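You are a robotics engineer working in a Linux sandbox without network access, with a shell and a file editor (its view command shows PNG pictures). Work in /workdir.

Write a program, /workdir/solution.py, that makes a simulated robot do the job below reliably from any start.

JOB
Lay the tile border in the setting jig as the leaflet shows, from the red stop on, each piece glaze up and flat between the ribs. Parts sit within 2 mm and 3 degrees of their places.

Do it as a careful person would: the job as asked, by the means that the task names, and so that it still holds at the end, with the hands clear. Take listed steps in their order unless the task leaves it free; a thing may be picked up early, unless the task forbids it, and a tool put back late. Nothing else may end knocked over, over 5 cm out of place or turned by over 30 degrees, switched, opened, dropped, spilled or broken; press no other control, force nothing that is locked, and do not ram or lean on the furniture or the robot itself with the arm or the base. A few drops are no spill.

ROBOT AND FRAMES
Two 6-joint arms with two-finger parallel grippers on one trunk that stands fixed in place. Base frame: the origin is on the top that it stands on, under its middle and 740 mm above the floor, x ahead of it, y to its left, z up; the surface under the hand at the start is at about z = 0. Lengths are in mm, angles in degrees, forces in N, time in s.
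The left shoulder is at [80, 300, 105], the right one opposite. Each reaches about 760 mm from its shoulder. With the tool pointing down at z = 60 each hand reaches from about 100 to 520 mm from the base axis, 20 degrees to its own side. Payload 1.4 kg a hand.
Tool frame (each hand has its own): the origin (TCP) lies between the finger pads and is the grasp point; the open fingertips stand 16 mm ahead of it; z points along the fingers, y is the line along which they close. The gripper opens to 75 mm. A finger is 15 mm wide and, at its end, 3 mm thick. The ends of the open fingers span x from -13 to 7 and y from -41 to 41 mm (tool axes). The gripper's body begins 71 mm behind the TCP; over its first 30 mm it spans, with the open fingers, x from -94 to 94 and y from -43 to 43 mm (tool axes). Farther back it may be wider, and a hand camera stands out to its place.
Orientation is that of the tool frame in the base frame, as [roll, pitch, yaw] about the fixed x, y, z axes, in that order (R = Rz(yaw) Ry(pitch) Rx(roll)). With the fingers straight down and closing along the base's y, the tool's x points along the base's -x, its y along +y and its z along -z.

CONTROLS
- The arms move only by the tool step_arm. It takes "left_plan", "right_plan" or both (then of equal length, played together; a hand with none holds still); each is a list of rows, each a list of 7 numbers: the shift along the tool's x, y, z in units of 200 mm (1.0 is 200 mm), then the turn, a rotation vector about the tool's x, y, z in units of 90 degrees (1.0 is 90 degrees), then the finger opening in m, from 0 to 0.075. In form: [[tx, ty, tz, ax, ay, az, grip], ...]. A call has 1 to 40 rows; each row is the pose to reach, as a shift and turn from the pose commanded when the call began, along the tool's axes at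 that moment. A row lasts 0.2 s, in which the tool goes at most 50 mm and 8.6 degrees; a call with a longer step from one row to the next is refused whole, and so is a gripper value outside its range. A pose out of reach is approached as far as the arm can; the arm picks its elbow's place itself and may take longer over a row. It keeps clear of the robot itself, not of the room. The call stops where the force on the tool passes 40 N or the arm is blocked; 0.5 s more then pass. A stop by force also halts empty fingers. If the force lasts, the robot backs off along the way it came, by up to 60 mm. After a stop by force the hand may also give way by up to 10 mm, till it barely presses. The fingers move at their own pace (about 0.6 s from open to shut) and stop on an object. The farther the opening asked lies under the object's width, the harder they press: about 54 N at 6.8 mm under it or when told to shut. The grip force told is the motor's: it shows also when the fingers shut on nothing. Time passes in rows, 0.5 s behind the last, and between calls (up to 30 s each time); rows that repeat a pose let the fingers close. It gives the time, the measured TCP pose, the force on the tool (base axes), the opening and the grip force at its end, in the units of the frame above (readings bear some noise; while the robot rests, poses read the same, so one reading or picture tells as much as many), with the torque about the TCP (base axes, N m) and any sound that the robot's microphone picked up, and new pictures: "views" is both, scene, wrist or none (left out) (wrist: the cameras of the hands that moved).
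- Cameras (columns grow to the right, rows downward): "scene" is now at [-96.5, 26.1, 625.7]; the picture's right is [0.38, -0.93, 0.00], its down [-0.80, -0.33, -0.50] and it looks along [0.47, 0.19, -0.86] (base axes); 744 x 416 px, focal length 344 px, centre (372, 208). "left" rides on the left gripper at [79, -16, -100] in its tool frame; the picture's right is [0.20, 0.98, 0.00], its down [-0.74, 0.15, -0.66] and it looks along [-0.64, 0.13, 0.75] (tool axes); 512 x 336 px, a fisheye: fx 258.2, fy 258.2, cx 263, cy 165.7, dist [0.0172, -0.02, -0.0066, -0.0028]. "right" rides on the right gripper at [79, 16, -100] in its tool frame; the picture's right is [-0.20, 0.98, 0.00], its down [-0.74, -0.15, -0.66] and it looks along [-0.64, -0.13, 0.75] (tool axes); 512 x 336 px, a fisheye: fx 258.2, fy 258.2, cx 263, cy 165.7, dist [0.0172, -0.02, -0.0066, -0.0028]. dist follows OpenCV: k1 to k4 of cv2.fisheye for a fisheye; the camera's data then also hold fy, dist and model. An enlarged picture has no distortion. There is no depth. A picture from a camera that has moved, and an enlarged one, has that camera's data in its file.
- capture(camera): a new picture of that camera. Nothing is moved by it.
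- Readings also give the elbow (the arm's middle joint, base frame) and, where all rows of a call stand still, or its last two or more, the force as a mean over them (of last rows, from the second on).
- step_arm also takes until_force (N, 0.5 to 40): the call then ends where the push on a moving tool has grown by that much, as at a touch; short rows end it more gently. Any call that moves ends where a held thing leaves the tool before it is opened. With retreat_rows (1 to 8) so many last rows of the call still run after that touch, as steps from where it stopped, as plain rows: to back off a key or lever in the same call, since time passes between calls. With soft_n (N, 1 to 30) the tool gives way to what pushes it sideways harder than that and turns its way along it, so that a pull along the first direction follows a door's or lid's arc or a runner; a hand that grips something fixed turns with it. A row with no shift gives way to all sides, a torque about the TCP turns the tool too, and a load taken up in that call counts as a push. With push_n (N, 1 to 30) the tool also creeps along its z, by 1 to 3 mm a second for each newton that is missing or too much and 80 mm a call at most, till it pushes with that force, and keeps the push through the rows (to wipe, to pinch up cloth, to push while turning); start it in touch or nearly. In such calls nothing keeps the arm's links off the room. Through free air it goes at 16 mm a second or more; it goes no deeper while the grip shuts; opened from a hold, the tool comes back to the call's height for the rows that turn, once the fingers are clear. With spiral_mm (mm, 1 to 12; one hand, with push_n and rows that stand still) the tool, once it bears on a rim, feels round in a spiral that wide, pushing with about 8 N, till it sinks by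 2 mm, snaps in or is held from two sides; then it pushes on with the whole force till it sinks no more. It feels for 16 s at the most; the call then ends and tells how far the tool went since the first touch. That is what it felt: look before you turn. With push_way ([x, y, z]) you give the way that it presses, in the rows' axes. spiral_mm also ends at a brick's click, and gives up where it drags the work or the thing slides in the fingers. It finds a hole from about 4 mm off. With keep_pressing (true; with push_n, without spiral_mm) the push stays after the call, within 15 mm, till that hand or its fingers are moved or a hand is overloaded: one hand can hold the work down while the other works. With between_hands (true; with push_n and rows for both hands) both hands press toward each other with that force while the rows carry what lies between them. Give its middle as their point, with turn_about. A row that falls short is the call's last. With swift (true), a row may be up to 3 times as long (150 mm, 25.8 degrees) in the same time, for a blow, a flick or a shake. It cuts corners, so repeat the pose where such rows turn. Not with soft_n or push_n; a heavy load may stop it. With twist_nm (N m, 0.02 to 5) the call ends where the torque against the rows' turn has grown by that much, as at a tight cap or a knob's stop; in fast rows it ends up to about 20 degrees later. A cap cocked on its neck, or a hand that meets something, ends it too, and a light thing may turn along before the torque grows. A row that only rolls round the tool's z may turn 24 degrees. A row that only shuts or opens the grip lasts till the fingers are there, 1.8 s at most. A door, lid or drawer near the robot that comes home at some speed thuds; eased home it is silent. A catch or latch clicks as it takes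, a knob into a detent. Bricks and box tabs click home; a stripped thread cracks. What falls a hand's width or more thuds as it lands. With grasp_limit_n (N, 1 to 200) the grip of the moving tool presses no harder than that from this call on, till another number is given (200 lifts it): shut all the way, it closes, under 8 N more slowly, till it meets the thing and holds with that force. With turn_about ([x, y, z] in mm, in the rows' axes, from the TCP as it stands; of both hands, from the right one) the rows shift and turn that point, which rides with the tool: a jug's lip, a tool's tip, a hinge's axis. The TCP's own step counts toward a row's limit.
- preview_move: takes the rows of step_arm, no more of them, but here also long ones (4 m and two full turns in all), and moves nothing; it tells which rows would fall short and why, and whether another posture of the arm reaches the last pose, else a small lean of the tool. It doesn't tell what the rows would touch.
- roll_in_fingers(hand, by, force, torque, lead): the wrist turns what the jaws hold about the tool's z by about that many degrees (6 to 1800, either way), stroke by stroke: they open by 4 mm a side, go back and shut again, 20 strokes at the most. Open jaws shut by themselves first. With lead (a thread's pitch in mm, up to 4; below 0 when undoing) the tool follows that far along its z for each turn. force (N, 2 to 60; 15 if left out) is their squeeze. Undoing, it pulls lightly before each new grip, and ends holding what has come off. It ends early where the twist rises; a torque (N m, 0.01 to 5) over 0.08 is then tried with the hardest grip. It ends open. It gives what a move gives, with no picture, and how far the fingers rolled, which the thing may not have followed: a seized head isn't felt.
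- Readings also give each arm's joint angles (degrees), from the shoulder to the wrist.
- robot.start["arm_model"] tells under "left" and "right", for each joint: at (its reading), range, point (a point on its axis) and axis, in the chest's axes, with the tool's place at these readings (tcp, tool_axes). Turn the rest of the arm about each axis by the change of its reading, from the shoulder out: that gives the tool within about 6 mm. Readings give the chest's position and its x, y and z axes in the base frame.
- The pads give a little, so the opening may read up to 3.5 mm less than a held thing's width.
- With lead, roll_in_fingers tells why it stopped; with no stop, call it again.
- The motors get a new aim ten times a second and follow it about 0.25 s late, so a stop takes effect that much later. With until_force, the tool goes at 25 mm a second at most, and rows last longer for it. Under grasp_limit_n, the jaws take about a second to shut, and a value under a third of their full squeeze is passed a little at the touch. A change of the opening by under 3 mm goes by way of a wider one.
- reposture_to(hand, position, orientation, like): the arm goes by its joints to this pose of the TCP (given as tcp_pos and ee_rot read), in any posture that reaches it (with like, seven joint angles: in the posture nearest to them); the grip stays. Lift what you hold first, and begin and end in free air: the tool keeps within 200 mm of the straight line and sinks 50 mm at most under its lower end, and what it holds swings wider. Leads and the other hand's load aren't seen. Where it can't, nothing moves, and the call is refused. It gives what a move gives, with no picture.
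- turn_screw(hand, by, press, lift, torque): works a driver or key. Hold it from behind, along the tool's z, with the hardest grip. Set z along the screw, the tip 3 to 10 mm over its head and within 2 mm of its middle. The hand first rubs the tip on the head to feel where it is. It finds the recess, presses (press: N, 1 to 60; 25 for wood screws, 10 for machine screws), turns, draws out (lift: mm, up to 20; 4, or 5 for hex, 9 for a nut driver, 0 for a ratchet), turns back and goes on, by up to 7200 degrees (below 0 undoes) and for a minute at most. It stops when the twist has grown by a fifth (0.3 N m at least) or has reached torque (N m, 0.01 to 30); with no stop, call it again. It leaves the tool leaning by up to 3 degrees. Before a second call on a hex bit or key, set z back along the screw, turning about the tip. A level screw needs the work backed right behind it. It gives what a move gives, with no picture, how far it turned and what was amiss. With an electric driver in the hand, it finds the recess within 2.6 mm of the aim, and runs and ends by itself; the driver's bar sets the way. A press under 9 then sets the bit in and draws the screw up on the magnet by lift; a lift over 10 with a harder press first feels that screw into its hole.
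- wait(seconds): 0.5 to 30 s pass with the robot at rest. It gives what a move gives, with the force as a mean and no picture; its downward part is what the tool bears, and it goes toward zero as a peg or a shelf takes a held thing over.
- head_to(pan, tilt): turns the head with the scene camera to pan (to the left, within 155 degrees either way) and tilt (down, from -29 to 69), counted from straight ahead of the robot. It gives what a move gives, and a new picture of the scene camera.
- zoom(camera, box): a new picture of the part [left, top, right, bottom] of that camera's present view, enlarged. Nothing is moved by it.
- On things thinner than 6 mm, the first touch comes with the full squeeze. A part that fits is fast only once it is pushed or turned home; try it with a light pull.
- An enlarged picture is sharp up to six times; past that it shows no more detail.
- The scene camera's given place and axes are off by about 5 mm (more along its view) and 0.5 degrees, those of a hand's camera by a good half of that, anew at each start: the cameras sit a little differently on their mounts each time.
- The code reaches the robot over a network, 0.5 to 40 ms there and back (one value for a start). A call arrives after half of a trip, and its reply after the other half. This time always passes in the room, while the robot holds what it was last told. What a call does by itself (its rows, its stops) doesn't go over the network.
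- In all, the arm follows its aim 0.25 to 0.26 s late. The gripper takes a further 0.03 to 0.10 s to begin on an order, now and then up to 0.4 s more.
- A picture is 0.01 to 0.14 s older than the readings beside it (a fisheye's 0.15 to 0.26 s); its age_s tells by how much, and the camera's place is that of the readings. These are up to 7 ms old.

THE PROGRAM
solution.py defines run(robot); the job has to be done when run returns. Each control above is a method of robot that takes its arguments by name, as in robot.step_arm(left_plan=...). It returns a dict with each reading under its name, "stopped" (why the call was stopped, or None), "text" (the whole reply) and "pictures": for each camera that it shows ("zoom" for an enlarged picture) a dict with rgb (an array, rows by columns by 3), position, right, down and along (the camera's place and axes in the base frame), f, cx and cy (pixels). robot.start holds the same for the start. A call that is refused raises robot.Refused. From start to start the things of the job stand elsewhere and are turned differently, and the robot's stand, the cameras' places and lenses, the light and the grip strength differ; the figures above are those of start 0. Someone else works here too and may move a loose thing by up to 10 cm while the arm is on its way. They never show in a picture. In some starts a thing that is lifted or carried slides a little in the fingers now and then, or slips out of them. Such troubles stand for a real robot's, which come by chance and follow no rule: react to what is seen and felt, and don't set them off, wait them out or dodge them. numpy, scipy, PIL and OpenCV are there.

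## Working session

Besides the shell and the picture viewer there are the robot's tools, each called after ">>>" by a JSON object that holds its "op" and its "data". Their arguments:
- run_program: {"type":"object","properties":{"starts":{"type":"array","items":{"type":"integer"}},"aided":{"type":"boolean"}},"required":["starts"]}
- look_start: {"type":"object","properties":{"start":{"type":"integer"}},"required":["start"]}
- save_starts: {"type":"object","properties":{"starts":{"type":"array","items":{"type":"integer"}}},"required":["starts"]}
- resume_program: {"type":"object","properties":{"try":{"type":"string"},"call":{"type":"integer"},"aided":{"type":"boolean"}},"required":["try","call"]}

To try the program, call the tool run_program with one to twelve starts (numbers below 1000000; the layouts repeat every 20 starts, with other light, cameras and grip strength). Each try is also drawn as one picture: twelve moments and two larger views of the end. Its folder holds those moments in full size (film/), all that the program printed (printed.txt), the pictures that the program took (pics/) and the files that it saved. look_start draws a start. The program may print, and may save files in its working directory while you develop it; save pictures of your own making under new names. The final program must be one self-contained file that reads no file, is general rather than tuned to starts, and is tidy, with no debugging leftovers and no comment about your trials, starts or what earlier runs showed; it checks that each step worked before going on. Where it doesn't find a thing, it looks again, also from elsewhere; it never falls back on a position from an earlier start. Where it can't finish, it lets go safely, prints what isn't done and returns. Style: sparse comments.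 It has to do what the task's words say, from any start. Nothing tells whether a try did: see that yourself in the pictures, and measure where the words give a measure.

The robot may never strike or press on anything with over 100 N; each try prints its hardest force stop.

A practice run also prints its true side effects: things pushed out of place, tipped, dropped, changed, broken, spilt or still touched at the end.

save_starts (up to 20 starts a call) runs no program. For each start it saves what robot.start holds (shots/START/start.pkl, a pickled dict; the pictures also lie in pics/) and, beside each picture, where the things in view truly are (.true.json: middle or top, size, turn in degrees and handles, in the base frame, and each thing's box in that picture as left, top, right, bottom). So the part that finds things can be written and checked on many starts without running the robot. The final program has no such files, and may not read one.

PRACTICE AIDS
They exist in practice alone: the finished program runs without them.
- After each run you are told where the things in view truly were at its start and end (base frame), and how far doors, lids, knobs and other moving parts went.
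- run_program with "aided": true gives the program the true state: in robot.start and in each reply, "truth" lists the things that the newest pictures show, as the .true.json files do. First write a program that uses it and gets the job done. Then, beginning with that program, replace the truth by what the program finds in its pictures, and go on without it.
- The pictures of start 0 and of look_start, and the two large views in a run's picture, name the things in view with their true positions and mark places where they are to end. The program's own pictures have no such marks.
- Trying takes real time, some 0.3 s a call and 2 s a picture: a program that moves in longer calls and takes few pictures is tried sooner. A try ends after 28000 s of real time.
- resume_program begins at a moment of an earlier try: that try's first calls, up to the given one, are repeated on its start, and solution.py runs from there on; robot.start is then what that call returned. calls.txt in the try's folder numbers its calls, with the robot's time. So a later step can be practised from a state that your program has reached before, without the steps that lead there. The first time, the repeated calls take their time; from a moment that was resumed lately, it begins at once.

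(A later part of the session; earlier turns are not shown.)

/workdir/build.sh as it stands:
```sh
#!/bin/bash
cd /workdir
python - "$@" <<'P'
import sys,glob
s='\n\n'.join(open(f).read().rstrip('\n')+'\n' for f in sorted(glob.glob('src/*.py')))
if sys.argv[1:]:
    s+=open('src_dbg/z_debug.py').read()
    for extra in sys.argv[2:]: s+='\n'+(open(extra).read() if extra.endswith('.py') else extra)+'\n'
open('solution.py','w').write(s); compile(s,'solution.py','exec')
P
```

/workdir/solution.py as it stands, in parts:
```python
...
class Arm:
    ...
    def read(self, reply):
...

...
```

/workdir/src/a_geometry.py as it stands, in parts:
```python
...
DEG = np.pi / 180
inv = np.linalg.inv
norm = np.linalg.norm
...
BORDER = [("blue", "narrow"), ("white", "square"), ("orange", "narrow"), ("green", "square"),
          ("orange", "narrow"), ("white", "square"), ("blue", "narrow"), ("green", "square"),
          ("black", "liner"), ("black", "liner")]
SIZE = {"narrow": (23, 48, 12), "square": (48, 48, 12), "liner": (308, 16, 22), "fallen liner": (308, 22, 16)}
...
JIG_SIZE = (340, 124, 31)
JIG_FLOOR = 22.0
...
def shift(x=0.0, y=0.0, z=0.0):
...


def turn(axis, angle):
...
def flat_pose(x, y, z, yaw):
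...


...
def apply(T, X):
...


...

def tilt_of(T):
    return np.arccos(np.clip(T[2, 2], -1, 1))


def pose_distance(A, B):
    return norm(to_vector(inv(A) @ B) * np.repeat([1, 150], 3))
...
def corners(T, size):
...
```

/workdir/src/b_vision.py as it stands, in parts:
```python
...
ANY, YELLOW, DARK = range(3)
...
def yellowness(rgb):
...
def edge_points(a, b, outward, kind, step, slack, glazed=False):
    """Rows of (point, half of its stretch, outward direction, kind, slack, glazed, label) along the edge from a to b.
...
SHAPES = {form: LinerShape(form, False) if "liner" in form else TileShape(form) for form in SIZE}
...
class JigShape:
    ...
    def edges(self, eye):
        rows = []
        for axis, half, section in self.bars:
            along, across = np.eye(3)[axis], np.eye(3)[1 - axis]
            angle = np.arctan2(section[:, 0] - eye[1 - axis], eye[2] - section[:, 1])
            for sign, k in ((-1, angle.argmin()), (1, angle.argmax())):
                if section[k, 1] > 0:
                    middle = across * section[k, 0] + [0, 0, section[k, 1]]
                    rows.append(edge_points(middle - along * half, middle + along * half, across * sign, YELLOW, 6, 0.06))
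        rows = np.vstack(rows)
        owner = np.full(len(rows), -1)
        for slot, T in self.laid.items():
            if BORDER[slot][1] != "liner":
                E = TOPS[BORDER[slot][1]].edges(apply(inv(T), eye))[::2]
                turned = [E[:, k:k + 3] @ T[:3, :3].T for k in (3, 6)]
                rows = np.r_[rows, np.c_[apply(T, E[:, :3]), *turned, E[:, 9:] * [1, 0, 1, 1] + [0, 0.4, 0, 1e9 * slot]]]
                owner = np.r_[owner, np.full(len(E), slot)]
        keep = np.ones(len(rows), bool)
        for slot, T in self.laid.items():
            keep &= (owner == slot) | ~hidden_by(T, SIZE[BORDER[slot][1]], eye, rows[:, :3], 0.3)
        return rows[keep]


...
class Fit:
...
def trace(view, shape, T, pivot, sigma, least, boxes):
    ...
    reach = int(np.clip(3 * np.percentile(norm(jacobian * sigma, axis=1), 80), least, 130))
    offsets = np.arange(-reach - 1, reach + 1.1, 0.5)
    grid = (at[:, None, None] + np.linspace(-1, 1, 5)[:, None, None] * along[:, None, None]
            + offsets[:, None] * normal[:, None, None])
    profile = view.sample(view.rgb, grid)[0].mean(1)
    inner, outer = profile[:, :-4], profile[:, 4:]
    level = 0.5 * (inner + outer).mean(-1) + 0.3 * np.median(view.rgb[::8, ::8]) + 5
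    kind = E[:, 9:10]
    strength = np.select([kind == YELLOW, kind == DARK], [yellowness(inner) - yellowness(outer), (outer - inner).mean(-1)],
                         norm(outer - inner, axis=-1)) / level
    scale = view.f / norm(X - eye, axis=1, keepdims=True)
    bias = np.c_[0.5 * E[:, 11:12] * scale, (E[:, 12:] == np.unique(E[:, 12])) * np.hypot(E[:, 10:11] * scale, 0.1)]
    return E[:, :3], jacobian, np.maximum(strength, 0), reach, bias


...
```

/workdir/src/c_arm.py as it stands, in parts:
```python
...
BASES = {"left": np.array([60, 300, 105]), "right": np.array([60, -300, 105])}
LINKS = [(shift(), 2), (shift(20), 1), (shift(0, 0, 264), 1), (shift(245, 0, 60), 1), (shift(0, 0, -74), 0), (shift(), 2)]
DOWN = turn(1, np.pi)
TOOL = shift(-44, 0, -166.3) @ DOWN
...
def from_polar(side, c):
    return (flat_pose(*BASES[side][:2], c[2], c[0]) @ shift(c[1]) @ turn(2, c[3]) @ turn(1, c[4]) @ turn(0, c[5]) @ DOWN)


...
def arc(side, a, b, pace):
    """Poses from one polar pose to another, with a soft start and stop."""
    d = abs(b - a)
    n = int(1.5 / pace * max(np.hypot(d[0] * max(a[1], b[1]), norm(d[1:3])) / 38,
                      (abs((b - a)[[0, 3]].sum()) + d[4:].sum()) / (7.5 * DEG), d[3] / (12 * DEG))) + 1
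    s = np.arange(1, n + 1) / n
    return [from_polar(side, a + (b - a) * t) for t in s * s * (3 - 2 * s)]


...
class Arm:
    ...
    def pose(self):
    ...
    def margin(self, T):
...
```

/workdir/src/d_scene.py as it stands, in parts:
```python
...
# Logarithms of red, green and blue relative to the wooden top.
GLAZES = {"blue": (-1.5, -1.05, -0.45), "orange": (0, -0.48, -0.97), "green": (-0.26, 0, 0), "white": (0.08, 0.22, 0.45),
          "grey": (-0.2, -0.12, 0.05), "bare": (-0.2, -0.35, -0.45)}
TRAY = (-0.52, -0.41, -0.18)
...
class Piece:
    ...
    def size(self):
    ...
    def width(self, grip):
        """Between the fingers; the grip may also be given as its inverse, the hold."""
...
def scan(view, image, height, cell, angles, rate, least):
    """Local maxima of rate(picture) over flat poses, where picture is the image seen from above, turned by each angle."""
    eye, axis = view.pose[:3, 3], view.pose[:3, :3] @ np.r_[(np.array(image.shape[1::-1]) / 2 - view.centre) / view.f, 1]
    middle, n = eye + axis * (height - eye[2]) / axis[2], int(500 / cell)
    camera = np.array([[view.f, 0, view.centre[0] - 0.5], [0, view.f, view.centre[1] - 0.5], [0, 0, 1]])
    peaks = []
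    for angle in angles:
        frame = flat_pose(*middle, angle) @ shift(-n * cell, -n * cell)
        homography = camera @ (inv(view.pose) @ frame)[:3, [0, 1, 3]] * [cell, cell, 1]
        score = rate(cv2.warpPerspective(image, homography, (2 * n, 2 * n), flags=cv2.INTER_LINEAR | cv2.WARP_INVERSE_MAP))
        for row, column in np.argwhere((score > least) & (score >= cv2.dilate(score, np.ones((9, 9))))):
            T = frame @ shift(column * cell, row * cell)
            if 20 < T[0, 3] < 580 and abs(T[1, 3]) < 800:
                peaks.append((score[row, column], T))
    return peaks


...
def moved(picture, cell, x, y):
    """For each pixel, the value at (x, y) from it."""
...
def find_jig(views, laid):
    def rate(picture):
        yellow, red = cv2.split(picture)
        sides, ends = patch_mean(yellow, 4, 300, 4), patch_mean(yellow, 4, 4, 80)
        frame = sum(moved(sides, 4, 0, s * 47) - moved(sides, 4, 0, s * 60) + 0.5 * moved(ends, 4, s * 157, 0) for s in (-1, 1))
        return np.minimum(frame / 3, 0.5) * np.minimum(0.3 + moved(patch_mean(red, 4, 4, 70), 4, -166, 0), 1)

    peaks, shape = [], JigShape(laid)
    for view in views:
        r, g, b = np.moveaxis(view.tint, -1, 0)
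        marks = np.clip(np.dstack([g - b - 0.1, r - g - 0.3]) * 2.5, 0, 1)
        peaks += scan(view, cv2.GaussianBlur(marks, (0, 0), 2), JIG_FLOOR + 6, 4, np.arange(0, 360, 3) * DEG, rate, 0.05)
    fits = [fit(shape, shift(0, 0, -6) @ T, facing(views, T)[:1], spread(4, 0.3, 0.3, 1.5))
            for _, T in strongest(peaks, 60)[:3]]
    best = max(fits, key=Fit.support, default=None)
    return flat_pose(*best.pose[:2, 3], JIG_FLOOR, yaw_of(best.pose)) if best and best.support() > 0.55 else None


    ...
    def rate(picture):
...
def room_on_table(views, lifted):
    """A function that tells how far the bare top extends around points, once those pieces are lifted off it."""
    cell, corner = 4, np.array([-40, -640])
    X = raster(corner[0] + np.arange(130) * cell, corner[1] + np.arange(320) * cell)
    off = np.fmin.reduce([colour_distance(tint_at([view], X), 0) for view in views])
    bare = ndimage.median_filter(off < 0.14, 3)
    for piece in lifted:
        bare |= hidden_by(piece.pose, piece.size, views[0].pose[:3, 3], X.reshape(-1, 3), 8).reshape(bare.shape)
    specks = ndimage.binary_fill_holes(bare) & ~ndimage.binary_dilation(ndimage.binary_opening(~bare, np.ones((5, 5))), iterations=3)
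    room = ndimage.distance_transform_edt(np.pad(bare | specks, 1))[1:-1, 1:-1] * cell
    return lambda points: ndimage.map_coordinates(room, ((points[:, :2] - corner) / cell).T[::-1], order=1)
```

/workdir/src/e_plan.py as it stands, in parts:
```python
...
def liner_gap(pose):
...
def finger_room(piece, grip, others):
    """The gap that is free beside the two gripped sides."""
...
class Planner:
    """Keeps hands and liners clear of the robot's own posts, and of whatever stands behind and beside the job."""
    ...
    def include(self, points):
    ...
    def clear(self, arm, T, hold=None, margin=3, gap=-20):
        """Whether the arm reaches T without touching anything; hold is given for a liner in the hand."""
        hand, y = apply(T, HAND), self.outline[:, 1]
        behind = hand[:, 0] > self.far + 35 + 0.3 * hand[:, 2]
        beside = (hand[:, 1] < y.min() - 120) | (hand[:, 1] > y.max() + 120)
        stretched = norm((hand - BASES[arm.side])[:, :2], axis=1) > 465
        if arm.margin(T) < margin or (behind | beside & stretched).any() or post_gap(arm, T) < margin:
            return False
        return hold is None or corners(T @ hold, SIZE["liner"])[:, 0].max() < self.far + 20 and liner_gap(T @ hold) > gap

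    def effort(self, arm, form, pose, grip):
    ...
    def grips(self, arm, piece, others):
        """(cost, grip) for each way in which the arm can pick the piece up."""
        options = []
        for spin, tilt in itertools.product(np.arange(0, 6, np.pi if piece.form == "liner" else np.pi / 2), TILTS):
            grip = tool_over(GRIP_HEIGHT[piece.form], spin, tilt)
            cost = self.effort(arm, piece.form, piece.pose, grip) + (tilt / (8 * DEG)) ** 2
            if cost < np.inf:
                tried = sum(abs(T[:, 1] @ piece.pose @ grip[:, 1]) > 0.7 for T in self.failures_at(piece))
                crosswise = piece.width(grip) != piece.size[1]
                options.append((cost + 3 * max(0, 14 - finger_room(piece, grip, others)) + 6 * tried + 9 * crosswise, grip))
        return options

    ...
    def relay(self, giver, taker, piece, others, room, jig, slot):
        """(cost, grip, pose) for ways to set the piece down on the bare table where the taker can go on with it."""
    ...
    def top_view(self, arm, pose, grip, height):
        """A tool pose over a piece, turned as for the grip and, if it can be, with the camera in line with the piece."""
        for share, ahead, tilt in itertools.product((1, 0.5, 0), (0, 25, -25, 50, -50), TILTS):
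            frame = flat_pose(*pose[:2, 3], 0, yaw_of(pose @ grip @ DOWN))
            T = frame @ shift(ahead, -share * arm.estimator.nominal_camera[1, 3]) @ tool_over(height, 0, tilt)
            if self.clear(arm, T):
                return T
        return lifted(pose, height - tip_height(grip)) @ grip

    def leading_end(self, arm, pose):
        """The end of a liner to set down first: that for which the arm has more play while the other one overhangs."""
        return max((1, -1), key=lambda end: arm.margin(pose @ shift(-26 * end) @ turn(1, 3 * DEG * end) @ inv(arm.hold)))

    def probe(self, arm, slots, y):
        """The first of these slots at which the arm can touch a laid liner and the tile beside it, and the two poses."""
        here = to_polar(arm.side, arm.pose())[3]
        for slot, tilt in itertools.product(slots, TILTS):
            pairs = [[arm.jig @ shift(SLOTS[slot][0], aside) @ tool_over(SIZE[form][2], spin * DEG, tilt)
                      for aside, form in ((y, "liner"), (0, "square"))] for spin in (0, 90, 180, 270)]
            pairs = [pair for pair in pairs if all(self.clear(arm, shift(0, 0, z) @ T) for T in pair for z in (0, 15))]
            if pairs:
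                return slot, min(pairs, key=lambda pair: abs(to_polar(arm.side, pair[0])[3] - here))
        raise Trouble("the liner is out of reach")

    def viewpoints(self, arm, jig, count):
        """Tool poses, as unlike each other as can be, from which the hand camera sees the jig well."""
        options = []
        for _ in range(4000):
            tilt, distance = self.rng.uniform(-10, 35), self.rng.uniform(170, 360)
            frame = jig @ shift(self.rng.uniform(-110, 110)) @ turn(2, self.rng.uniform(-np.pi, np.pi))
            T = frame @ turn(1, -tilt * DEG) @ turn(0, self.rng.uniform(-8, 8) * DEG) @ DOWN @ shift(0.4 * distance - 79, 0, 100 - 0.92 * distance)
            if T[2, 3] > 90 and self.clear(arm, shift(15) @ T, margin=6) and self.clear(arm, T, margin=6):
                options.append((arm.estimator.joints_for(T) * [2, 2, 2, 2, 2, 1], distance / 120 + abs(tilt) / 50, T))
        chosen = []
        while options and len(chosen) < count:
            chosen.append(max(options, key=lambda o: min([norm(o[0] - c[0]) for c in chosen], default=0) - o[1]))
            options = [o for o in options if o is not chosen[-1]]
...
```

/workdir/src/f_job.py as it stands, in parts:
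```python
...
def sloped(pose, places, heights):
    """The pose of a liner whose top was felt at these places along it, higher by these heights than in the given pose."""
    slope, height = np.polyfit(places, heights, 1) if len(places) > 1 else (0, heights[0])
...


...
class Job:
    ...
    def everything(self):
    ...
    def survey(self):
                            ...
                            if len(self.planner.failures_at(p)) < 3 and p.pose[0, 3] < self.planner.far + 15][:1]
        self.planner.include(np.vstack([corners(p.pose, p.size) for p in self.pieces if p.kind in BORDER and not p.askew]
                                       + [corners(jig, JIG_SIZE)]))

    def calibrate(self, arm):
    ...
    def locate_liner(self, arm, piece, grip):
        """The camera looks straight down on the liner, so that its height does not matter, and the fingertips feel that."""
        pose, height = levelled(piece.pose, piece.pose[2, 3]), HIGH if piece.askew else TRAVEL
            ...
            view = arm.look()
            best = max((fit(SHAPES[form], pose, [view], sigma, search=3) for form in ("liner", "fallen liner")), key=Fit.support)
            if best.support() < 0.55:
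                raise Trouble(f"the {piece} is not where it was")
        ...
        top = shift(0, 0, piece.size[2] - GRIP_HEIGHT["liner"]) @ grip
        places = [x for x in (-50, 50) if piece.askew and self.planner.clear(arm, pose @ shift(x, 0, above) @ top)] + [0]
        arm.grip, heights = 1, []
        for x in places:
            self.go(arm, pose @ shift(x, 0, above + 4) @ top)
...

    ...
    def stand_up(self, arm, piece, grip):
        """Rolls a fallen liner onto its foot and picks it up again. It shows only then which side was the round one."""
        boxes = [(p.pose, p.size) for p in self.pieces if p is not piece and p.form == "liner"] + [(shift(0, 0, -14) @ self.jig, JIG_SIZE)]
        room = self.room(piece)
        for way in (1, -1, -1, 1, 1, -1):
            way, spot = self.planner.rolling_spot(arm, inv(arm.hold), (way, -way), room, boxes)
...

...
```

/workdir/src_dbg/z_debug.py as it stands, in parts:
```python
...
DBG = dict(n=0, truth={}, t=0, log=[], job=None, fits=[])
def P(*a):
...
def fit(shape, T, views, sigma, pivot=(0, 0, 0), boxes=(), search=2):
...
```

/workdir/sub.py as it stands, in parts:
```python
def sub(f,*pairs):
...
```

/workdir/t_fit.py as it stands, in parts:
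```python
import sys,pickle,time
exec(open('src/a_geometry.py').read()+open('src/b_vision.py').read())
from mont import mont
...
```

```bash
cd /workdir && sed -n 270,520p src/f_job.py; cat src_dbg/*.py
```

```text
    # ------------------------------------------------------------ laying

    def sight_jig(self, arm, slot, view, hiding):
        """Measures the jig near the slot; hiding is the box of the piece that is not yet laid."""
        guesses = [(self.jig, 8, 2)] if arm.jig is None else [(arm.jig, 1.5, 0.5), (arm.jig, 8, 2)]
        for jig, xy, yaw in guesses:
            arm.estimator.aim(jig, xy, 0.5, yaw)
            if arm.measure(view, JigShape(self.laid), SLOTS[slot], 0.6, [hiding]):
                arm.jig = arm.estimator.target()
                return
        raise Trouble("the jig is not where it was")

    def inspect(self, arm, slot):
        """Measures the jig and the held piece together."""
        arm.check_hold()
        view = arm.look()
        self.sight_jig(arm, slot, view, (arm.pose() @ arm.hold @ shift(0, 0, -1), np.add(arm.held.size, 2)))
        arm.sight_held(view)

    def aim(self, arm, slot, goal):
        """Brings the held piece to just above the ribs; goal gives the tool's pose for a height of the piece."""
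        lever = arm.held.size[0] / 2 + 10
        if not arm.settle(goal(15), 1.0, lever):
            return False
        self.inspect(arm, slot)
        return arm.settle(goal(15), 1.0, lever) and arm.settle(goal(8.5), 0.4, lever, 1.0)

    def insert_tile(self, arm, slot, seat):
        """Brings the held tile down between the ribs; true if it got there and may be let go."""
        def goal(height):
            return arm.jig @ seat @ shift(0, 0, height) @ inv(arm.hold)

        return (self.aim(arm, slot, goal)
                and arm.sink(goal(max(1.0, FINGER_FLOOR[arm.held.form] - tip_height(inv(arm.hold))))) < 1.2)

    def insert_liner(self, arm, slot, seat, end):
        """Sets one end of the held liner down, weaves it along its channel up to the frame, and lowers the rest."""
        def goal(height, short=26, aside=0, lean=3 * DEG):
            return (arm.jig @ seat @ shift(half - end * short, aside, height) @ turn(1, end * lean) @ shift(-half)
                    @ inv(arm.hold))

        half = end * arm.held.size[0] / 2
        if not self.aim(arm, slot, goal):
            return False
        steps = [goal(-2, 26 - 5 * k, (0, 2, -2, 1.5, -1.5, 0)[min(k, 5)]) for k in range(16)]
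        if not arm.slide(steps, end * (arm.jig @ seat)[:3, 0]):
            return False
        along = shift(-(inv(arm.jig @ seat) @ arm.pose() @ arm.hold)[0, 3] + end)
        arm.hold, arm.first_hold = arm.hold @ along, arm.first_hold @ along
        lean = max(2, FINGER_FLOOR["liner"] - tip_height(inv(arm.hold)) + 1) / abs(half)
        for k in range(6):
            moved = arm.move(goal(-1, -3, 0, lean - 0.6 * DEG * k), until_force=TOUCH)
            high = arm.pose()[2, 3] - goal(-1, -3, 0, lean)[2, 3]
            if not moved or high < 1.2:
                break
        return high < 3.5

    def examine(self, arm, slot, form, seat):
        """The pose in the jig's frame of a tile that was let go there, measured from two sides."""
        views, boxes = [], [(T, SIZE[BORDER[k][1]]) for k, T in self.laid.items()]
        arm.set_grip(OPEN)
        for _ in range(2):
            if views:
                arm.rise(TRAVEL)
                self.go(arm, self.planner.side_view(arm, arm.jig @ seat, TRAVEL + 4))
            views.append(arm.look())
            self.sight_jig(arm, slot, views[-1], (arm.jig @ seat, np.add(SIZE[form], 4)))
            views[-1].pose = inv(arm.jig) @ views[-1].pose
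        seated = fit(TOPS[form], seat, views, spread(0.6, 0.4, 0.6, 0.8), boxes=boxes, search=1)
        free = fit(TOPS[form], seat, views, spread(1.5, 1.5, 5, 2), boxes=boxes)
        best = seated if seated.support() > free.support() + 0.04 else free
        if best.support() < 0.6:
            raise Trouble(f"the {form} tile is not in its place")
        return best.pose

    def tap(self, arm, T):
        """By how much the shut fingertips come to rest higher than at T."""
        self.go(arm, shift(0, 0, 14) @ T)
        arm.settle(shift(0, 0, 10) @ T, 1.5, 0, 4)
        height = arm.touch(T)
        arm.rise(TRAVEL + 2)
        return height

    def feel(self, arm, slot, seat):
        """The pose in the jig's frame of a liner that was let go there. The camera sees if it has rolled aside, but its
        gloss hides its height, so the fingertips compare that with the tiles' near both ends."""
        arm.set_grip(OPEN)
        view = arm.look()
        self.sight_jig(arm, slot, view, (arm.jig @ seat, np.add(SIZE["liner"], 4)))
        view.pose = inv(arm.jig) @ view.pose
        seen = fit(SHAPES["liner"], seat, [view], np.array([0.1, 2.5, 0.3, 0.002, 0.002, 0.002]))
        aside = (inv(seat) @ seen.pose)[1, 3]
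        if seen.support() > 0.6 and abs(aside) > 2.8:
            seat = seat @ shift(0, aside)
        arm.rise(TRAVEL + 2)
        arm.grip, places, heights = 1, [], []
        for slots in ((0, 1, 2, 3), (7, 6, 5, 4)):
            near, (on_liner, on_tile) = self.planner.probe(arm, slots, seat[1, 3])
            places.append(apply(inv(seat), SLOTS[near])[0])
            heights.append(self.tap(arm, on_liner) - self.tap(arm, on_tile))
        arm.grip = OPEN
        if min(heights) < -4:
            raise Trouble("the liner is not in its place")
        return sloped(seat, places, heights)

    def place(self, arm, slot, grip):
        piece, liner = arm.held, arm.held.form == "liner"
        self.lift(arm)
        cost, seat = self.planner.seat(arm, piece.form, inv(arm.hold), arm.pose(), self.jig, slot)
        if cost == np.inf:
            raise Trouble("the slot is out of reach")
        self.go(arm, lifted((self.jig if arm.jig is None else arm.jig) @ seat, CARRY[piece.form]) @ inv(arm.hold))
        self.inspect(arm, slot)
        first = self.planner.leading_end(arm, arm.jig @ seat)
        for end in (first, -first) * 2:
            arm.rise(JIG_FLOOR + 13)
            if not (self.insert_liner(arm, slot, seat, end) if liner else self.insert_tile(arm, slot, seat)):
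                continue
            self.release(arm, JIG_FLOOR + piece.size[2] + 8)
            pose = self.feel(arm, slot, seat) if liner else self.examine(arm, slot, piece.form, seat)
            aside, up = misfit(piece.form, pose, slot)
            if aside < 1.8 and up < 2.2 and pose[2, 3] < (1.0 if liner else 1.4):
                self.laid[slot] = levelled(pose, 0)
                return self.pieces.remove(piece)
            shallow = max(0, FINGER_FLOOR[piece.form] - GRIP_HEIGHT[piece.form] - pose[2, 3])
            self.take_up(arm, piece, arm.jig @ pose, shift(0, 0, shallow) @ grip)
            if piece.form == "fallen liner":
                break
        raise Trouble(f"the {piece} does not go into its place")

    # ------------------------------------------------------------ the course of the job

    def options(self, slot):
        """(cost, arm, piece, grip, spot) for ways to lay the slot's piece (no spot) or to set it down flat and within
        reach of an arm that can; None if that needs a new look at the table."""
        planner, others = self.planner, self.everything()
        wanted = [p for p in self.pieces if p.kind == BORDER[slot]]
        wanted = [p for p in wanted if p.askew] or wanted
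        options = [(cost + 50 * (p.askew or self.detour), arm, p, grip, None) for arm in self.arms for p in wanted
                   for cost, grip in planner.direct(arm, p, others, self.jig, slot)]
        if any(cost < 14 or p.relayed for cost, _, p, _, _ in options):
            return options
        if not self.fresh:
            return None
        return options + [(cost + 6, giver, p, grip, spot) for p in wanted for room in [self.room(p)]
                          for giver, taker in itertools.product(self.arms, repeat=2)
                          for cost, grip, spot in planner.relay(giver, taker, p, others, room, self.jig, slot)]

    def pick_askew(self, arm, piece, grip, spot, slot):
        """Takes a tile that does not lie flat; tells the grip, which is chosen once the tile's pose is known."""
        piece.pose, planner = self.locate_tile(arm, piece, grip), self.planner
        if spot is None:
            grips = planner.direct(arm, piece, self.everything(), self.jig, slot)
        else:
            grips = [(cost + planner.effort(arm, piece.form, spot, g), g)
                     for cost, g in planner.grips(arm, piece, self.everything())]
        cost, grip = min(grips, key=lambda option: option[0], default=(np.inf, None))
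        if cost == np.inf:
            raise Trouble(f"the {piece} is out of reach")
        self.take_up(arm, piece, piece.pose, grip)
        return grip

    def pick(self, arm, piece, grip, spot, slot):
        """Takes the piece; tells the grip that it was taken with."""
        attempt, arm.grip = piece.pose @ grip, OPEN
        if piece.askew or piece.relayed or piece.form == "liner":
            piece.pose = self.offset(arm) @ piece.pose
        try:
            if piece.form == "liner":
                self.pick_liner(arm, piece, grip)
                if piece.form == "fallen liner":
                    self.stand_up(arm, piece, grip)
            elif piece.askew:
                grip = self.pick_askew(arm, piece, grip, spot, slot)
            else:
                self.pick_tile(arm, piece, grip)
        except Trouble:
            self.planner.failures.append(attempt)
            raise
        return grip

    def advance(self, slot):
        """Takes the cheapest step toward filling the slot; after setbacks, chance has a say."""
        options = self.options(slot)
        if options is None:
            return self.survey()
        if not options:
            raise Trouble(f"no {' '.join(BORDER[slot])} is in sight and in reach")
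        _, arm, piece, grip, spot = min(options, key=lambda option: option[0] + self.rng.uniform(0, 2 * self.setbacks))
        grip = self.pick(arm, piece, grip, spot, slot)
        self.fresh = False
        if spot is None:
            return self.place(arm, slot, grip)
        self.origin, self.detour = spot, False
        self.put_down(arm, spot)
        piece.pose, piece.relayed = inv(self.offset(arm)) @ piece.pose, True

    def let_go(self):
        for arm in self.arms:
            if arm.holds():
                self.put_down(arm, self.origin)
            arm.held = None

    def fill(self, slot):
        """Works on a slot, with a new look after each setback; true if its piece got laid."""
        self.setbacks, self.planner.failures, self.detour, unsure = 0, [], False, self.jig is None
        for _ in range(40):
            if slot in self.laid or self.setbacks == 8:
                break
            try:
                if unsure:
                    self.let_go()
                    self.survey()
                    unsure = False
                for arm in self.arms:
                    if arm not in self.calibrated:
                        self.calibrate(arm)
                self.advance(slot)
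            except Trouble as trouble:
                print(f"Looking again: {trouble}.")
                unsure, self.setbacks = True, self.setbacks + 1
                self.detour = self.setbacks % 2 == 0
        return slot in self.laid

    def finish(self):
        """Empties the hands, where they stand if there is no other way, and moves them aside."""
        with suppress(Trouble):
            self.let_go()
        for arm in self.arms:
            if arm.holds():
                arm.sink(shift(0, 0, -(arm.pose() @ arm.hold)[2, 3]) @ arm.pose())
                self.release(arm, HIGH)
            arm.held = None
            with suppress(Trouble):
                self.park(arm)


def run(robot):
    job = Job(robot)
    for slot in range(len(BORDER)):
        if not job.fill(slot):
            break
    job.finish()
    missing = [f"{slot + 1} ({' '.join(BORDER[slot])})" for slot in job.missing()]
    print(f"Not laid: pieces {', '.join(missing)}." if missing else "The border is laid.")
# dev only: lets pieces fall in mid-swing
_route = Planner.route
IRNG = np.random.default_rng(int(time.time() * 1000) % 100000)
_follow = Arm.follow
def follow(self, poses, **k):
    if self.held and len(poses) > 12 and DBG.get('drop_slot') != DBG.get('slot') and IRNG.random() < DROP.get(self.held.form, 0) and not k:
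        DBG['drop_slot'] = DBG.get('slot')
        n = int(len(poses) * IRNG.uniform(0.25, 0.85))
        cmds = [forward(self.side, self.estimator.joints_for(T) + self.lead) for T in poses[:n + 3]]
        if n > 12 and not self.send(cmds[:n - 10]): return False
        cmds = cmds[n - 10 if n > 12 else 0:]
        rows = [to_vector(inv(self.command) @ T) / np.repeat([200, 90 * DEG], 3) for T in cmds]
        g = [0] * (len(rows) - 3) + [(self.held.size[1] + 5) / 1000] * 3
        self.read(self.robot.step_arm(**{self.side + '_plan': [[*map(float, r), x] for r, x in zip(rows, g)]}))
        self.in_step = False; self.resume(); self.rise(80); self.set_grip(0)
        P('INJECTED DROP', self.held, self.pose()[:3, 3])
        return False
    return _follow(self, poses, **k)
Arm.follow = follow
wrap(Job, 'fill', None, lambda j, s: DBG.update(slot=s))
# dev only: lets a liner fall on its side
_lift = Job.lift
def lift(self, arm):
    if arm.held.form == 'liner' and DBG.get('toppled') != DBG.get('slot') and (arm.held.relayed or DBG['slot'] == 9):
        DBG['toppled'] = DBG['slot']
        arm.rise(arm.held.pose[2, 3] + 22)
        L = arm.pose() @ arm.hold; T0 = arm.pose()
        opts = [L @ turn(0, s * 62 * DEG) @ inv(arm.hold) for s in (1, -1)]
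        opts = [T for T in opts if arm.margin(T) > 2 and post_gap(arm, T) > 0]
        if opts:
            T = opts[DBG['slot'] % len(opts)]
            arm.move(T); arm.set_grip(40); arm.move(T @ shift(0, 0, -25)); arm.move(shift(0, 0, 40) @ T0); arm.set_grip(0)
            P('TOPPLED')
    _lift(self, arm)
Job.lift = lift
wrap(Job, 'fill', None, lambda j, s: DBG.update(slot=s))


# ======== DEV HOOKS
import pickle, time, functools, traceback
from PIL import Image
np.set_printoptions(precision=2, suppress=True, linewidth=170)
DBG = dict(n=0, truth={}, t=0, log=[], job=None, fits=[])
def P(*a):
    with open('dbg.txt', 'a') as f: print(f"[{DBG['t']:.0f}]", *a, file=f)
def pv(T):
    v = to_vector(T); return np.r_[v[:3], v[3:] / DEG]
class Spy:
    def __init__(self, robot): self.r, self.start, self.Refused, self.calls = robot, robot.start, robot.Refused, 0
    def __getattr__(self, name):
        def call(**k):
            out = getattr(self.r, name)(**k); self.calls += 1
            DBG['t'] = out.get('t', DBG['t']); DBG['calls'] = self.calls
            if out.get('truth'): DBG['truth'] = out['truth']
            if out.get('stopped'): P('STOPPED', name, self.calls, out['stopped'])
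            if name != 'preview_move' and ('short' in out['text'] or 'reach' in out['text']): P('TEXT', self.calls, [l for l in out['text'].split('\n') if 'reach' in l or 'short' in l])
            DBG['last'] = out
            if 'sound' in out and out['sound']: P('SOUND', out['sound'])
            return out
        return call
def _draw(view, F, im=None):
    im = np.clip(view.rgb, 0, 255).astype('uint8') if im is None else im
    if len(F.points):
        for u, ok in zip(view.project(apply(F.pose, F.points)), F.found):
            if abs(u).max() < 3000: cv2.circle(im, tuple(((u - .5) * 16).astype(int)), 16, (0, 255, 255) if ok else (255, 0, 0), -1, cv2.LINE_AA, 4)
    return im
_fit = fit
def fit(shape, T, views, sigma, pivot=(0, 0, 0), boxes=(), search=2):
    F = _fit(shape, T, views, sigma, pivot, boxes, search)
    v = views[0]
    if hasattr(v, 'num'):
        for w in views:
            w.ims = getattr(w, 'ims', {}); w.ims[getattr(shape, 'form', 'jig')] = (w.project(apply(F.pose, F.points)) if len(F.points) else [], F.found)
            im = np.clip(w.rgb, 0, 255).astype('uint8'); im[w.blocked > 0, 2] |= 64
            for U, found in w.ims.values():
                for u, ok in zip(U, found):
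                    if abs(u).max() < 3000: cv2.circle(im, tuple(((u - .5) * 16).astype(int)), 14, (0, 255, 255) if ok else (255, 0, 0), -1, cv2.LINE_AA, 4)
            Image.fromarray(im).save(f'h{w.num:03d}.jpg', quality=90)
        Pv = shift(*pivot)
        if VERBOSE: P(f'   fit#{v.num}', getattr(shape, 'form', 'jig'), f'sup {F.support():.2f}/{len(F.found)}', pv(inv(T @ Pv) @ F.pose @ Pv))
        DBG['fits'].append((v.num, getattr(shape, 'form', 'jig'), getattr(shape, 'laid', getattr(shape, 'lowest', 0)), T, [(w.num, w.pose.copy()) for w in views], sigma, pivot, boxes, search, F.pose))
    return F
_look = Arm.look
def look(self):
    v = _look(self); DBG['n'] += 1; v.num = DBG['n']
    DBG['log'].append(dict(num=v.num, side=self.side, rgb=v.rgb.astype('uint8'), f=v.f, centre=v.centre, blocked=np.packbits(v.blocked), q=self.q, opening=self.opening, tool=self.pose(), mount=v.mount, truth=DBG['truth'], call=DBG['calls']))
    return v
Arm.look = look
def wrap(cls, name, after=None, before=None):
    f = getattr(cls, name)
    @functools.wraps(f)
    def g(self, *a, **k):
        if before: before(self, *a)
        c0 = DBG.get('calls', 0); r = f(self, *a, **k); DBG['used'] = DBG.get('calls', 0) - c0
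        if after: after(self, r, *a)
        return r
    setattr(cls, name, g)
def true_in_jig(slot):
    tr = DBG['truth']; J = [t for t in tr if 'jig' in t['name']]
    if not J: return ''
    J = flat_pose(*J[0]['centre'][:2], 0, J[0]['yaw'] * DEG); at = apply(J, SLOTS[slot])
    C = [t for t in tr if t['name'].endswith(('tile', 'liner')) and BORDER[slot][1] in t['name']]
    if not C: return ''
    t = min(C, key=lambda t: norm(at[:2] - t['centre'][:2]))
    return f"TRUE {t['name']} {(apply(inv(J), t['centre']) - SLOTS[slot])[:2]} z{t['foot_top_z']} mid {t['centre'][2] - 22 - SIZE[BORDER[slot][1]][2] / 2} tilt {t['tilt']}"
def near_truth(T):
    C = [t for t in DBG['truth'] if t['name'].endswith(('tile', 'liner'))]
    t = min(C, key=lambda t: norm(T[:3, 3] + [0, 0, 6] - t['centre'])) if C else None
    return t and f"TRUE {t['name']} {t['centre']} yaw {t['yaw']} tilt {t['tilt']} z {t['foot_top_z']}"
def after_survey(job, views):
    DBG['ns'] = DBG.get('ns', -1) + 1
    P('survey jig', job.jig[:2, 3], f'{yaw_of(job.jig) / DEG:.0f}', f'far {job.planner.far:.0f}', '; '.join(f'{"ASKEW " * int(p.askew)}{p} {p.pose[0,3]:.0f},{p.pose[1,3]:.0f},{p.pose[2,3]:.0f}' for p in sorted(job.pieces, key=lambda p: not p.askew)))
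    odd = {t['name']: t for s in DBG['scene'][-5:] for t in s['truth'] if t['name'].endswith(('tile', 'liner')) and (t['tilt'] > 1 or t['foot_top_z'][0] not in (0, 4, 22))}
    for t in odd.values(): P('  ODD', t['name'], t['centre'], 'yaw', t['yaw'], 'tilt', t['tilt'], t['foot_top_z'])
_close = Job.close_up
def close_up(self, *a):
    v = _close(self, *a); DBG.setdefault('scene', []).append(dict(rgb=v.rgb.astype('uint8'), f=v.f, centre=v.centre, pose=v.pose, truth=DBG['truth'], call=DBG['calls'], laid=dict(self.laid))); return v
Job.close_up = close_up
wrap(Job, 'survey', after_survey)
wrap(Job, 'calibrate', lambda j, r, a: P('calibrated', a.side, 'mount', a.estimator.mean[MOUNT][:3], 'offs', a.estimator.mean[OFFSET] / DEG, 'jig', a.jig[:3, 3]))
wrap(Arm, 'locate_camera', lambda a, r, v: P('locate_camera', r, a.estimator.mean[MOUNT][:3]), lambda a, v: P('mount before', a.estimator.mean[MOUNT][:3]))
wrap(Job, 'pick', None, lambda j, a, p, g, spot, slot: P(f"PICK call {DBG['calls']}", a.side, 'ASKEW' * int(p.askew), p, p.pose[:3, 3], f'spin {yaw_of(g @ DOWN) / DEG:.0f} tilt {180 - tilt_of(g) / DEG:.0f}', '' if spot is None else f'relay {spot[:2, 3]}'))
wrap(Job, 'grasp', lambda j, r, a, p, *x: P(f'grasped {a.opening:.1f} {p.form} hold', pv(a.hold @ x[1])))
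wrap(Job, 'put_down', None, lambda j, a, T, *x: P(f"PUT call {DBG['calls']}", T[:3, 3]))
def rel(s, r): return pv(inv(shift(*SLOTS[s]) @ turn(2, np.round(yaw_of(r) / (np.pi / 2)) * np.pi / 2)) @ r)
wrap(Job, 'inspect', lambda j, r, a, s: P('  inspect', rel(s, inv(a.jig) @ a.pose() @ a.hold), 'tips %.1f' % tip_height(inv(a.hold)), 'SLID' * int(pose_distance(a.first_hold, a.hold) > 6), pv(inv(a.first_hold) @ a.hold).round(1), true_in_jig(s)))
wrap(Arm, 'settle', lambda a, r, T, *x: VERBOSE and P('  settle', r, DBG['used'], pv(inv(T) @ a.pose())))
wrap(Arm, 'touch', lambda a, r, T, *x: P('  touch %.1f' % r, DBG['used'], 'tipz %.1f' % tip_height(a.pose())))
wrap(Arm, 'slide', lambda a, r, *x: P('  slide', r, DBG['used']))
wrap(Job, 'examine', lambda j, r, a, s, f, p: P('  EXAMINE', rel(s, r), np.array(misfit(f, r, s)), true_in_jig(s)))
wrap(Arm, 'sink', lambda a, r, T: VERBOSE and P('  sink', DBG['used'], pv(inv(T) @ a.pose())))
for _n in ('locate_tile', 'locate_liner'):
    wrap(Job, _n, lambda j, r, a, p, g: P('  LOCATE', pv(r), 'rough', p.pose[:3, 3], near_truth(r)))
wrap(Job, 'stand_up', None, lambda j, a, p, g: p.form != 'liner' and P(f"STANDUP call {DBG['calls']}"))
wrap(Job, 'place', lambda j, r, a, s, g: P('LAID', s, pv(inv(shift(*SLOTS[s])) @ j.laid[s]) if s in j.laid else None, true_in_jig(s)))
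wrap(Job, 'feel', lambda j, r, a, s, p: P('  FEEL ends', apply(r, [(-154, 0, 0), (154, 0, 0)])[:, 2], 'y %.2f' % (r[1, 3] - SLOTS[s][1]), true_in_jig(s)))
for _n in ('insert_tile', 'insert_liner'):
    wrap(Job, _n, lambda j, r, a, s, *x: P('  INSERT', r, x[1:], pv(inv(a.jig @ x[0]) @ a.pose() @ a.hold), pv(inv(a.first_hold) @ a.hold).round(1)))
_move = Arm.move
def move(self, T, **k):
    r = _move(self, T, **k)
    if TRACE and self.held and 'liner' in self.held.form and self.jig is not None and (self.pose() @ self.hold)[2, 3] < 42:
        P('     mv', r, 'cmd', apply(inv(self.jig) @ T @ self.hold, [(-154, 0, 0), (154, 0, 0)]).ravel().round(1), 'is', apply(inv(self.jig) @ self.pose() @ self.hold, [(-154, 0, 0), (154, 0, 0)]).ravel().round(1), 'F', np.round(np.array(DBG['last'][self.side + '_ft_force']) @ self.jig[:3, :3], 1))
    if TRACE and self.grip == 1: P('     tv', r, 'cmd %.1f is %.1f' % (tip_height(T), tip_height(self.pose())), 'Fz', DBG['last'][self.side + '_ft_force'][2])
    return r
Arm.move = move
TRACE = True
VERBOSE = True
_Tinit = Trouble.__init__
Trouble.__init__ = lambda self, *a: (P('TROUBLE', *a, 'call', DBG.get('calls'), 'pic', DBG['n']), _Tinit(self, *a))[1]
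_run = run
def run(robot):
    t0 = time.time()
    try: _run(Spy(robot))
    except Exception: print(traceback.format_exc()[-900:]); P(traceback.format_exc())
    finally:
        pickle.dump((DBG['log'], DBG['fits'], None), open('log.pkl', 'wb')) if DBG['n'] < 45 else None; pickle.dump(DBG.get('scene', [])[:35], open('scene.pkl', 'wb')); P('calls', DBG.get('calls'), 'looks', DBG['n'], 'real %.0f' % (time.time() - t0), 'cpu %.0f' % time.process_time())
_ls = liner_shift
def liner_shift(v, p):
    r = _ls(v, p); P('  SHIFT', r); return r
```

```bash
cd /workdir && cp -r src /tmp/src_026b && awk 'length>120 {print FILENAME": "FNR": "length}' src/*.py; cat sub.py; ./build.sh; python -m pyflakes solution.py 2>&1 | head; python - <<'P'
import ast,re,collections
s=open('/workdir/solution.py').read()
names=collections.Counter(re.findall(r'[A-Za-z_]\w*',s))
t=ast.parse(s)
for n in ast.walk(t):
    if isinstance(n,(ast.FunctionDef,ast.ClassDef)) and names[n.name]<2: print('unused',n.name)
    if isinstance(n,ast.Name) and names[n.id]<2 and isinstance(n.ctx,ast.Store): print('unused var',n.id)
    if isinstance(n,ast.FunctionDef):
        body=ast.unparse(n.body)
        for a in n.args.args:
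            if a.arg!='self' and not re.search(r'\b'+a.arg+r'\b',body): print('unused arg',n.name,a.arg)
P
```

```text
src/b_vision.py: 146: 122
src/b_vision.py: 153: 121
src/b_vision.py: 202: 123
src/c_arm.py: 4: 122
src/c_arm.py: 72: 121
src/d_scene.py: 4: 121
src/d_scene.py: 84: 122
src/d_scene.py: 85: 121
src/d_scene.py: 92: 123
src/d_scene.py: 121: 128
src/d_scene.py: 128: 121
src/d_scene.py: 233: 133
src/e_plan.py: 69: 121
src/e_plan.py: 89: 124
src/e_plan.py: 187: 121
src/e_plan.py: 197: 121
src/e_plan.py: 200: 121
src/e_plan.py: 216: 147
src/f_job.py: 20: 122
src/f_job.py: 110: 121
src/f_job.py: 167: 124
src/f_job.py: 173: 129
src/f_job.py: 181: 121
src/f_job.py: 200: 139
def sub(f,*pairs):
    f='/workdir/'+f; s=open(f).read()
    for a,b in zip(pairs[::2],pairs[1::2]):
        assert s.count(a)==1,(f,a,s.count(a)); s=s.replace(a,b)
    open(f,'w').write(s)
def between(f,a,b,new):
    f='/workdir/'+f; s=open(f).read(); assert s.count(a)==1,(a,s.count(a)); i=s.index(a); j=s.index(b,i+1) if b else len(s)
    open(f,'w').write(s[:i]+new+s[j:])
python3.13: No module named pyflakes
unused tilt_of
unused run
unused __str__
```

```bash
cd /workdir && python - <<'P'
from sub import *
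sub('src/a_geometry.py','''def tilt_of(T):
    return np.arccos(np.clip(T[2, 2], -1, 1))


''','')
sub('src_dbg/z_debug.py','def pv(T):','''def tilt_of(T): return np.arccos(np.clip(T[2, 2], -1, 1))
def pv(T):''')
sub('src/b_vision.py',
'''                    middle = across * section[k, 0] + [0, 0, section[k, 1]]
                    rows.append(edge_points(middle - along * half, middle + along * half, across * sign, YELLOW, 6, 0.06))
''','''                    middle = across * section[k, 0] + [0, 0, section[k, 1]]
                    rows.append(edge_points(middle - along, middle + along, across * sign, YELLOW, 6, 0.06))
''',
'along, across = np.eye(3)[axis], np.eye(3)[1 - axis]\n            angle','along, across = np.eye(3)[axis] * half, np.eye(3)[1 - axis]\n            angle',
'''                rows = np.r_[rows, np.c_[apply(T, E[:, :3]), *turned, E[:, 9:] * [1, 0, 1, 1] + [0, 0.4, 0, 1e9 * slot]]]
''','''                traits = E[:, 9:] * [1, 0, 1, 1] + [0, 0.4, 0, 1e9 * slot]
                rows = np.r_[rows, np.c_[apply(T, E[:, :3]), *turned, traits]]
''',
'''    strength = np.select([kind == YELLOW, kind == DARK], [yellowness(inner) - yellowness(outer), (outer - inner).mean(-1)],
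                         norm(outer - inner, axis=-1)) / level
''','''    yellower, darker = yellowness(inner) - yellowness(outer), (outer - inner).mean(-1)
    strength = np.select([kind == YELLOW, kind == DARK], [yellower, darker], norm(outer - inner, axis=-1)) / level
''')
sub('src/c_arm.py',
'''LINKS = [(shift(), 2), (shift(20), 1), (shift(0, 0, 264), 1), (shift(245, 0, 60), 1), (shift(0, 0, -74), 0), (shift(), 2)]
''','''# Each joint's place on the link before it, and its axis.
LINKS = [(shift(), 2), (shift(20), 1), (shift(0, 0, 264), 1),
         (shift(245, 0, 60), 1), (shift(0, 0, -74), 0), (shift(), 2)]
''',
'''    return (flat_pose(*BASES[side][:2], c[2], c[0]) @ shift(c[1]) @ turn(2, c[3]) @ turn(1, c[4]) @ turn(0, c[5]) @ DOWN)
''','''    return flat_pose(*BASES[side][:2], c[2], c[0]) @ shift(c[1]) @ turn(2, c[3]) @ turn(1, c[4]) @ turn(0, c[5]) @ DOWN
''',
'''    d = abs(b - a)
    n = int(1.5 / pace * max(np.hypot(d[0] * max(a[1], b[1]), norm(d[1:3])) / 38,
                      (abs((b - a)[[0, 3]].sum()) + d[4:].sum()) / (7.5 * DEG), d[3] / (12 * DEG))) + 1
''','''    d = abs(b - a)
    way, swing = np.hypot(d[0] * max(a[1], b[1]), norm(d[1:3])), abs((b - a)[[0, 3]].sum()) + d[4:].sum()
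    n = int(1.5 / pace * max(way / 38, swing / (7.5 * DEG), d[3] / (12 * DEG))) + 1
''')
sub('src/d_scene.py',
'''GLAZES = {"blue": (-1.5, -1.05, -0.45), "orange": (0, -0.48, -0.97), "green": (-0.26, 0, 0), "white": (0.08, 0.22, 0.45),
          "grey": (-0.2, -0.12, 0.05), "bare": (-0.2, -0.35, -0.45)}''',
'''GLAZES = {"blue": (-1.5, -1.05, -0.45), "orange": (0, -0.48, -0.97), "green": (-0.26, 0, 0),
          "white": (0.08, 0.22, 0.45), "grey": (-0.2, -0.12, 0.05), "bare": (-0.2, -0.35, -0.45)}''',
'''    """Local maxima of rate(picture) over flat poses, where picture is the image seen from above, turned by each angle."""
    eye, axis = view.pose[:3, 3], view.pose[:3, :3] @ np.r_[(np.array(image.shape[1::-1]) / 2 - view.centre) / view.f, 1]
''','''    """Local maxima of rate(picture) over flat poses; the picture is the image seen from above, turned by each angle."""
    eye = view.pose[:3, 3]
    axis = view.pose[:3, :3] @ np.r_[(np.array(image.shape[1::-1]) / 2 - view.centre) / view.f, 1]
''',
'''        score = rate(cv2.warpPerspective(image, homography, (2 * n, 2 * n), flags=cv2.INTER_LINEAR | cv2.WARP_INVERSE_MAP))
''','''        picture = cv2.warpPerspective(image, homography, (2 * n, 2 * n), flags=cv2.INTER_LINEAR | cv2.WARP_INVERSE_MAP)
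        score = rate(picture)
''',
'''        frame = sum(moved(sides, 4, 0, s * 47) - moved(sides, 4, 0, s * 60) + 0.5 * moved(ends, 4, s * 157, 0) for s in (-1, 1))
''','''        frame = sum(moved(sides, 4, 0, s * 47) - moved(sides, 4, 0, s * 60) + 0.5 * moved(ends, 4, s * 157, 0)
                    for s in (-1, 1))
''',
'''        marks = np.clip(np.dstack([g - b - 0.1, r - g - 0.3]) * 2.5, 0, 1)
        peaks += scan(view, cv2.GaussianBlur(marks, (0, 0), 2), JIG_FLOOR + 6, 4, np.arange(0, 360, 3) * DEG, rate, 0.05)
''','''        marks = cv2.GaussianBlur(np.clip(np.dstack([g - b - 0.1, r - g - 0.3]) * 2.5, 0, 1), (0, 0), 2)
        peaks += scan(view, marks, JIG_FLOOR + 6, 4, np.arange(0, 360, 3) * DEG, rate, 0.05)
''',
'''    specks = ndimage.binary_fill_holes(bare) & ~ndimage.binary_dilation(ndimage.binary_opening(~bare, np.ones((5, 5))), iterations=3)
''','''    solid = ndimage.binary_dilation(ndimage.binary_opening(~bare, np.ones((5, 5))), iterations=3)
    specks = ndimage.binary_fill_holes(bare) & ~solid
''')
sub('src/e_plan.py',
'''        return hold is None or corners(T @ hold, SIZE["liner"])[:, 0].max() < self.far + 20 and liner_gap(T @ hold) > gap
''','''        if hold is None:
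            return True
        return corners(T @ hold, SIZE["liner"])[:, 0].max() < self.far + 20 and liner_gap(T @ hold) > gap
''',
'''                options.append((cost + 3 * max(0, 14 - finger_room(piece, grip, others)) + 6 * tried + 9 * crosswise, grip))
''','''                cramped = max(0, 14 - finger_room(piece, grip, others))
                options.append((cost + 3 * cramped + 6 * tried + 9 * crosswise, grip))
''',
'"""A tool pose over a piece, turned as for the grip and, if it can be, with the camera in line with the piece."""',
'"""A tool pose over a piece, turned as for the grip and, if it can be, with the camera in line with it."""',
'"""The end of a liner to set down first: that for which the arm has more play while the other one overhangs."""\n        return max((1, -1), key=lambda end: arm.margin(pose @ shift(-26 * end) @ turn(1, 3 * DEG * end) @ inv(arm.hold)))',
'"""The end of a liner to set down first: that for which the arm has more play while the other overhangs."""\n        return max((1, -1), key=lambda s: arm.margin(pose @ shift(-26 * s) @ turn(1, 3 * DEG * s) @ inv(arm.hold)))',
'"""The first of these slots at which the arm can touch a laid liner and the tile beside it, and the two poses."""',
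'"""The first of these slots at which the arm can touch a liner and the tile beside it, and the two poses."""',
'''            T = frame @ turn(1, -tilt * DEG) @ turn(0, self.rng.uniform(-8, 8) * DEG) @ DOWN @ shift(0.4 * distance - 79, 0, 100 - 0.92 * distance)
''','''            lean = turn(1, -tilt * DEG) @ turn(0, self.rng.uniform(-8, 8) * DEG)
            T = frame @ lean @ DOWN @ shift(0.4 * distance - 79, 0, 100 - 0.92 * distance)
''')
sub('src/f_job.py',
'"""The pose of a liner whose top was felt at these places along it, higher by these heights than in the given pose."""',
'"""The pose of a liner whose top was felt at these places along it, higher by these heights than in this pose."""',
'''        self.planner.include(np.vstack([corners(p.pose, p.size) for p in self.pieces if p.kind in BORDER and not p.askew]
                                       + [corners(jig, JIG_SIZE)]))
''','''        sure = [p for p in self.pieces if p.kind in BORDER and not p.askew]
        self.planner.include(np.vstack([corners(p.pose, p.size) for p in sure] + [corners(jig, JIG_SIZE)]))
''',
'"""The camera looks straight down on the liner, so that its height does not matter, and the fingertips feel that."""',
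'"""The camera looks straight down on the liner, so that its height does not matter; the fingertips feel that."""',
'''            best = max((fit(SHAPES[form], pose, [view], sigma, search=3) for form in ("liner", "fallen liner")), key=Fit.support)
''','''            fits = [fit(SHAPES[form], pose, [view], sigma, search=3) for form in ("liner", "fallen liner")]
            best = max(fits, key=Fit.support)
''',
'''        places = [x for x in (-50, 50) if piece.askew and self.planner.clear(arm, pose @ shift(x, 0, above) @ top)] + [0]
        arm.grip, heights = 1, []
''','''        places = [x for x in (-50, 50) if piece.askew and self.planner.clear(arm, pose @ shift(x, 0, above) @ top)]
        arm.grip, places, heights = 1, places + [0], []
''',
'''        boxes = [(p.pose, p.size) for p in self.pieces if p is not piece and p.form == "liner"] + [(shift(0, 0, -14) @ self.jig, JIG_SIZE)]
        room = self.room(piece)
''','''        boxes = [(p.pose, p.size) for p in self.pieces if p is not piece and p.form == "liner"]
        boxes, room = boxes + [(shift(0, 0, -14) @ self.jig, JIG_SIZE)], self.room(piece)
''')
P
awk 'length>120 {print FILENAME": "FNR": "length}' src/*.py
cat > src_dbg/cross.py <<'P'
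# dev only: in odd runs, forces the crosswise grip on the first narrow tiles
_options = Job.options
def options(self, slot):
    o = _options(self, slot)
    if slot in (2, 4) and not DBG.get(('cross', slot)):
        if not self.fresh: return None
        others = self.everything()
        _g = Planner.grips
        def grips(pl, arm, piece, oth):
            r = _g(pl, arm, piece, oth)
            return [(c, g) for c, g in r if piece.width(g) != piece.size[1]] if oth else r
        Planner.grips = grips
        c = [(cost, giver, p, grip, spot) for p in self.pieces if p.kind == BORDER[slot] for room in [self.room(p)]
             for giver, taker in itertools.product(self.arms, repeat=2)
             for cost, grip, spot in self.planner.relay(giver, taker, p, others, room, self.jig, slot)]
        Planner.grips = _g
        DBG[('cross', slot)] = True
        P('CROSS', len(c), min([x[0] for x in c], default=None))
        return c or o
    return o
Job.options = options
P
./build.sh dbg src_dbg/cross.py
```

```text
(no output)
```

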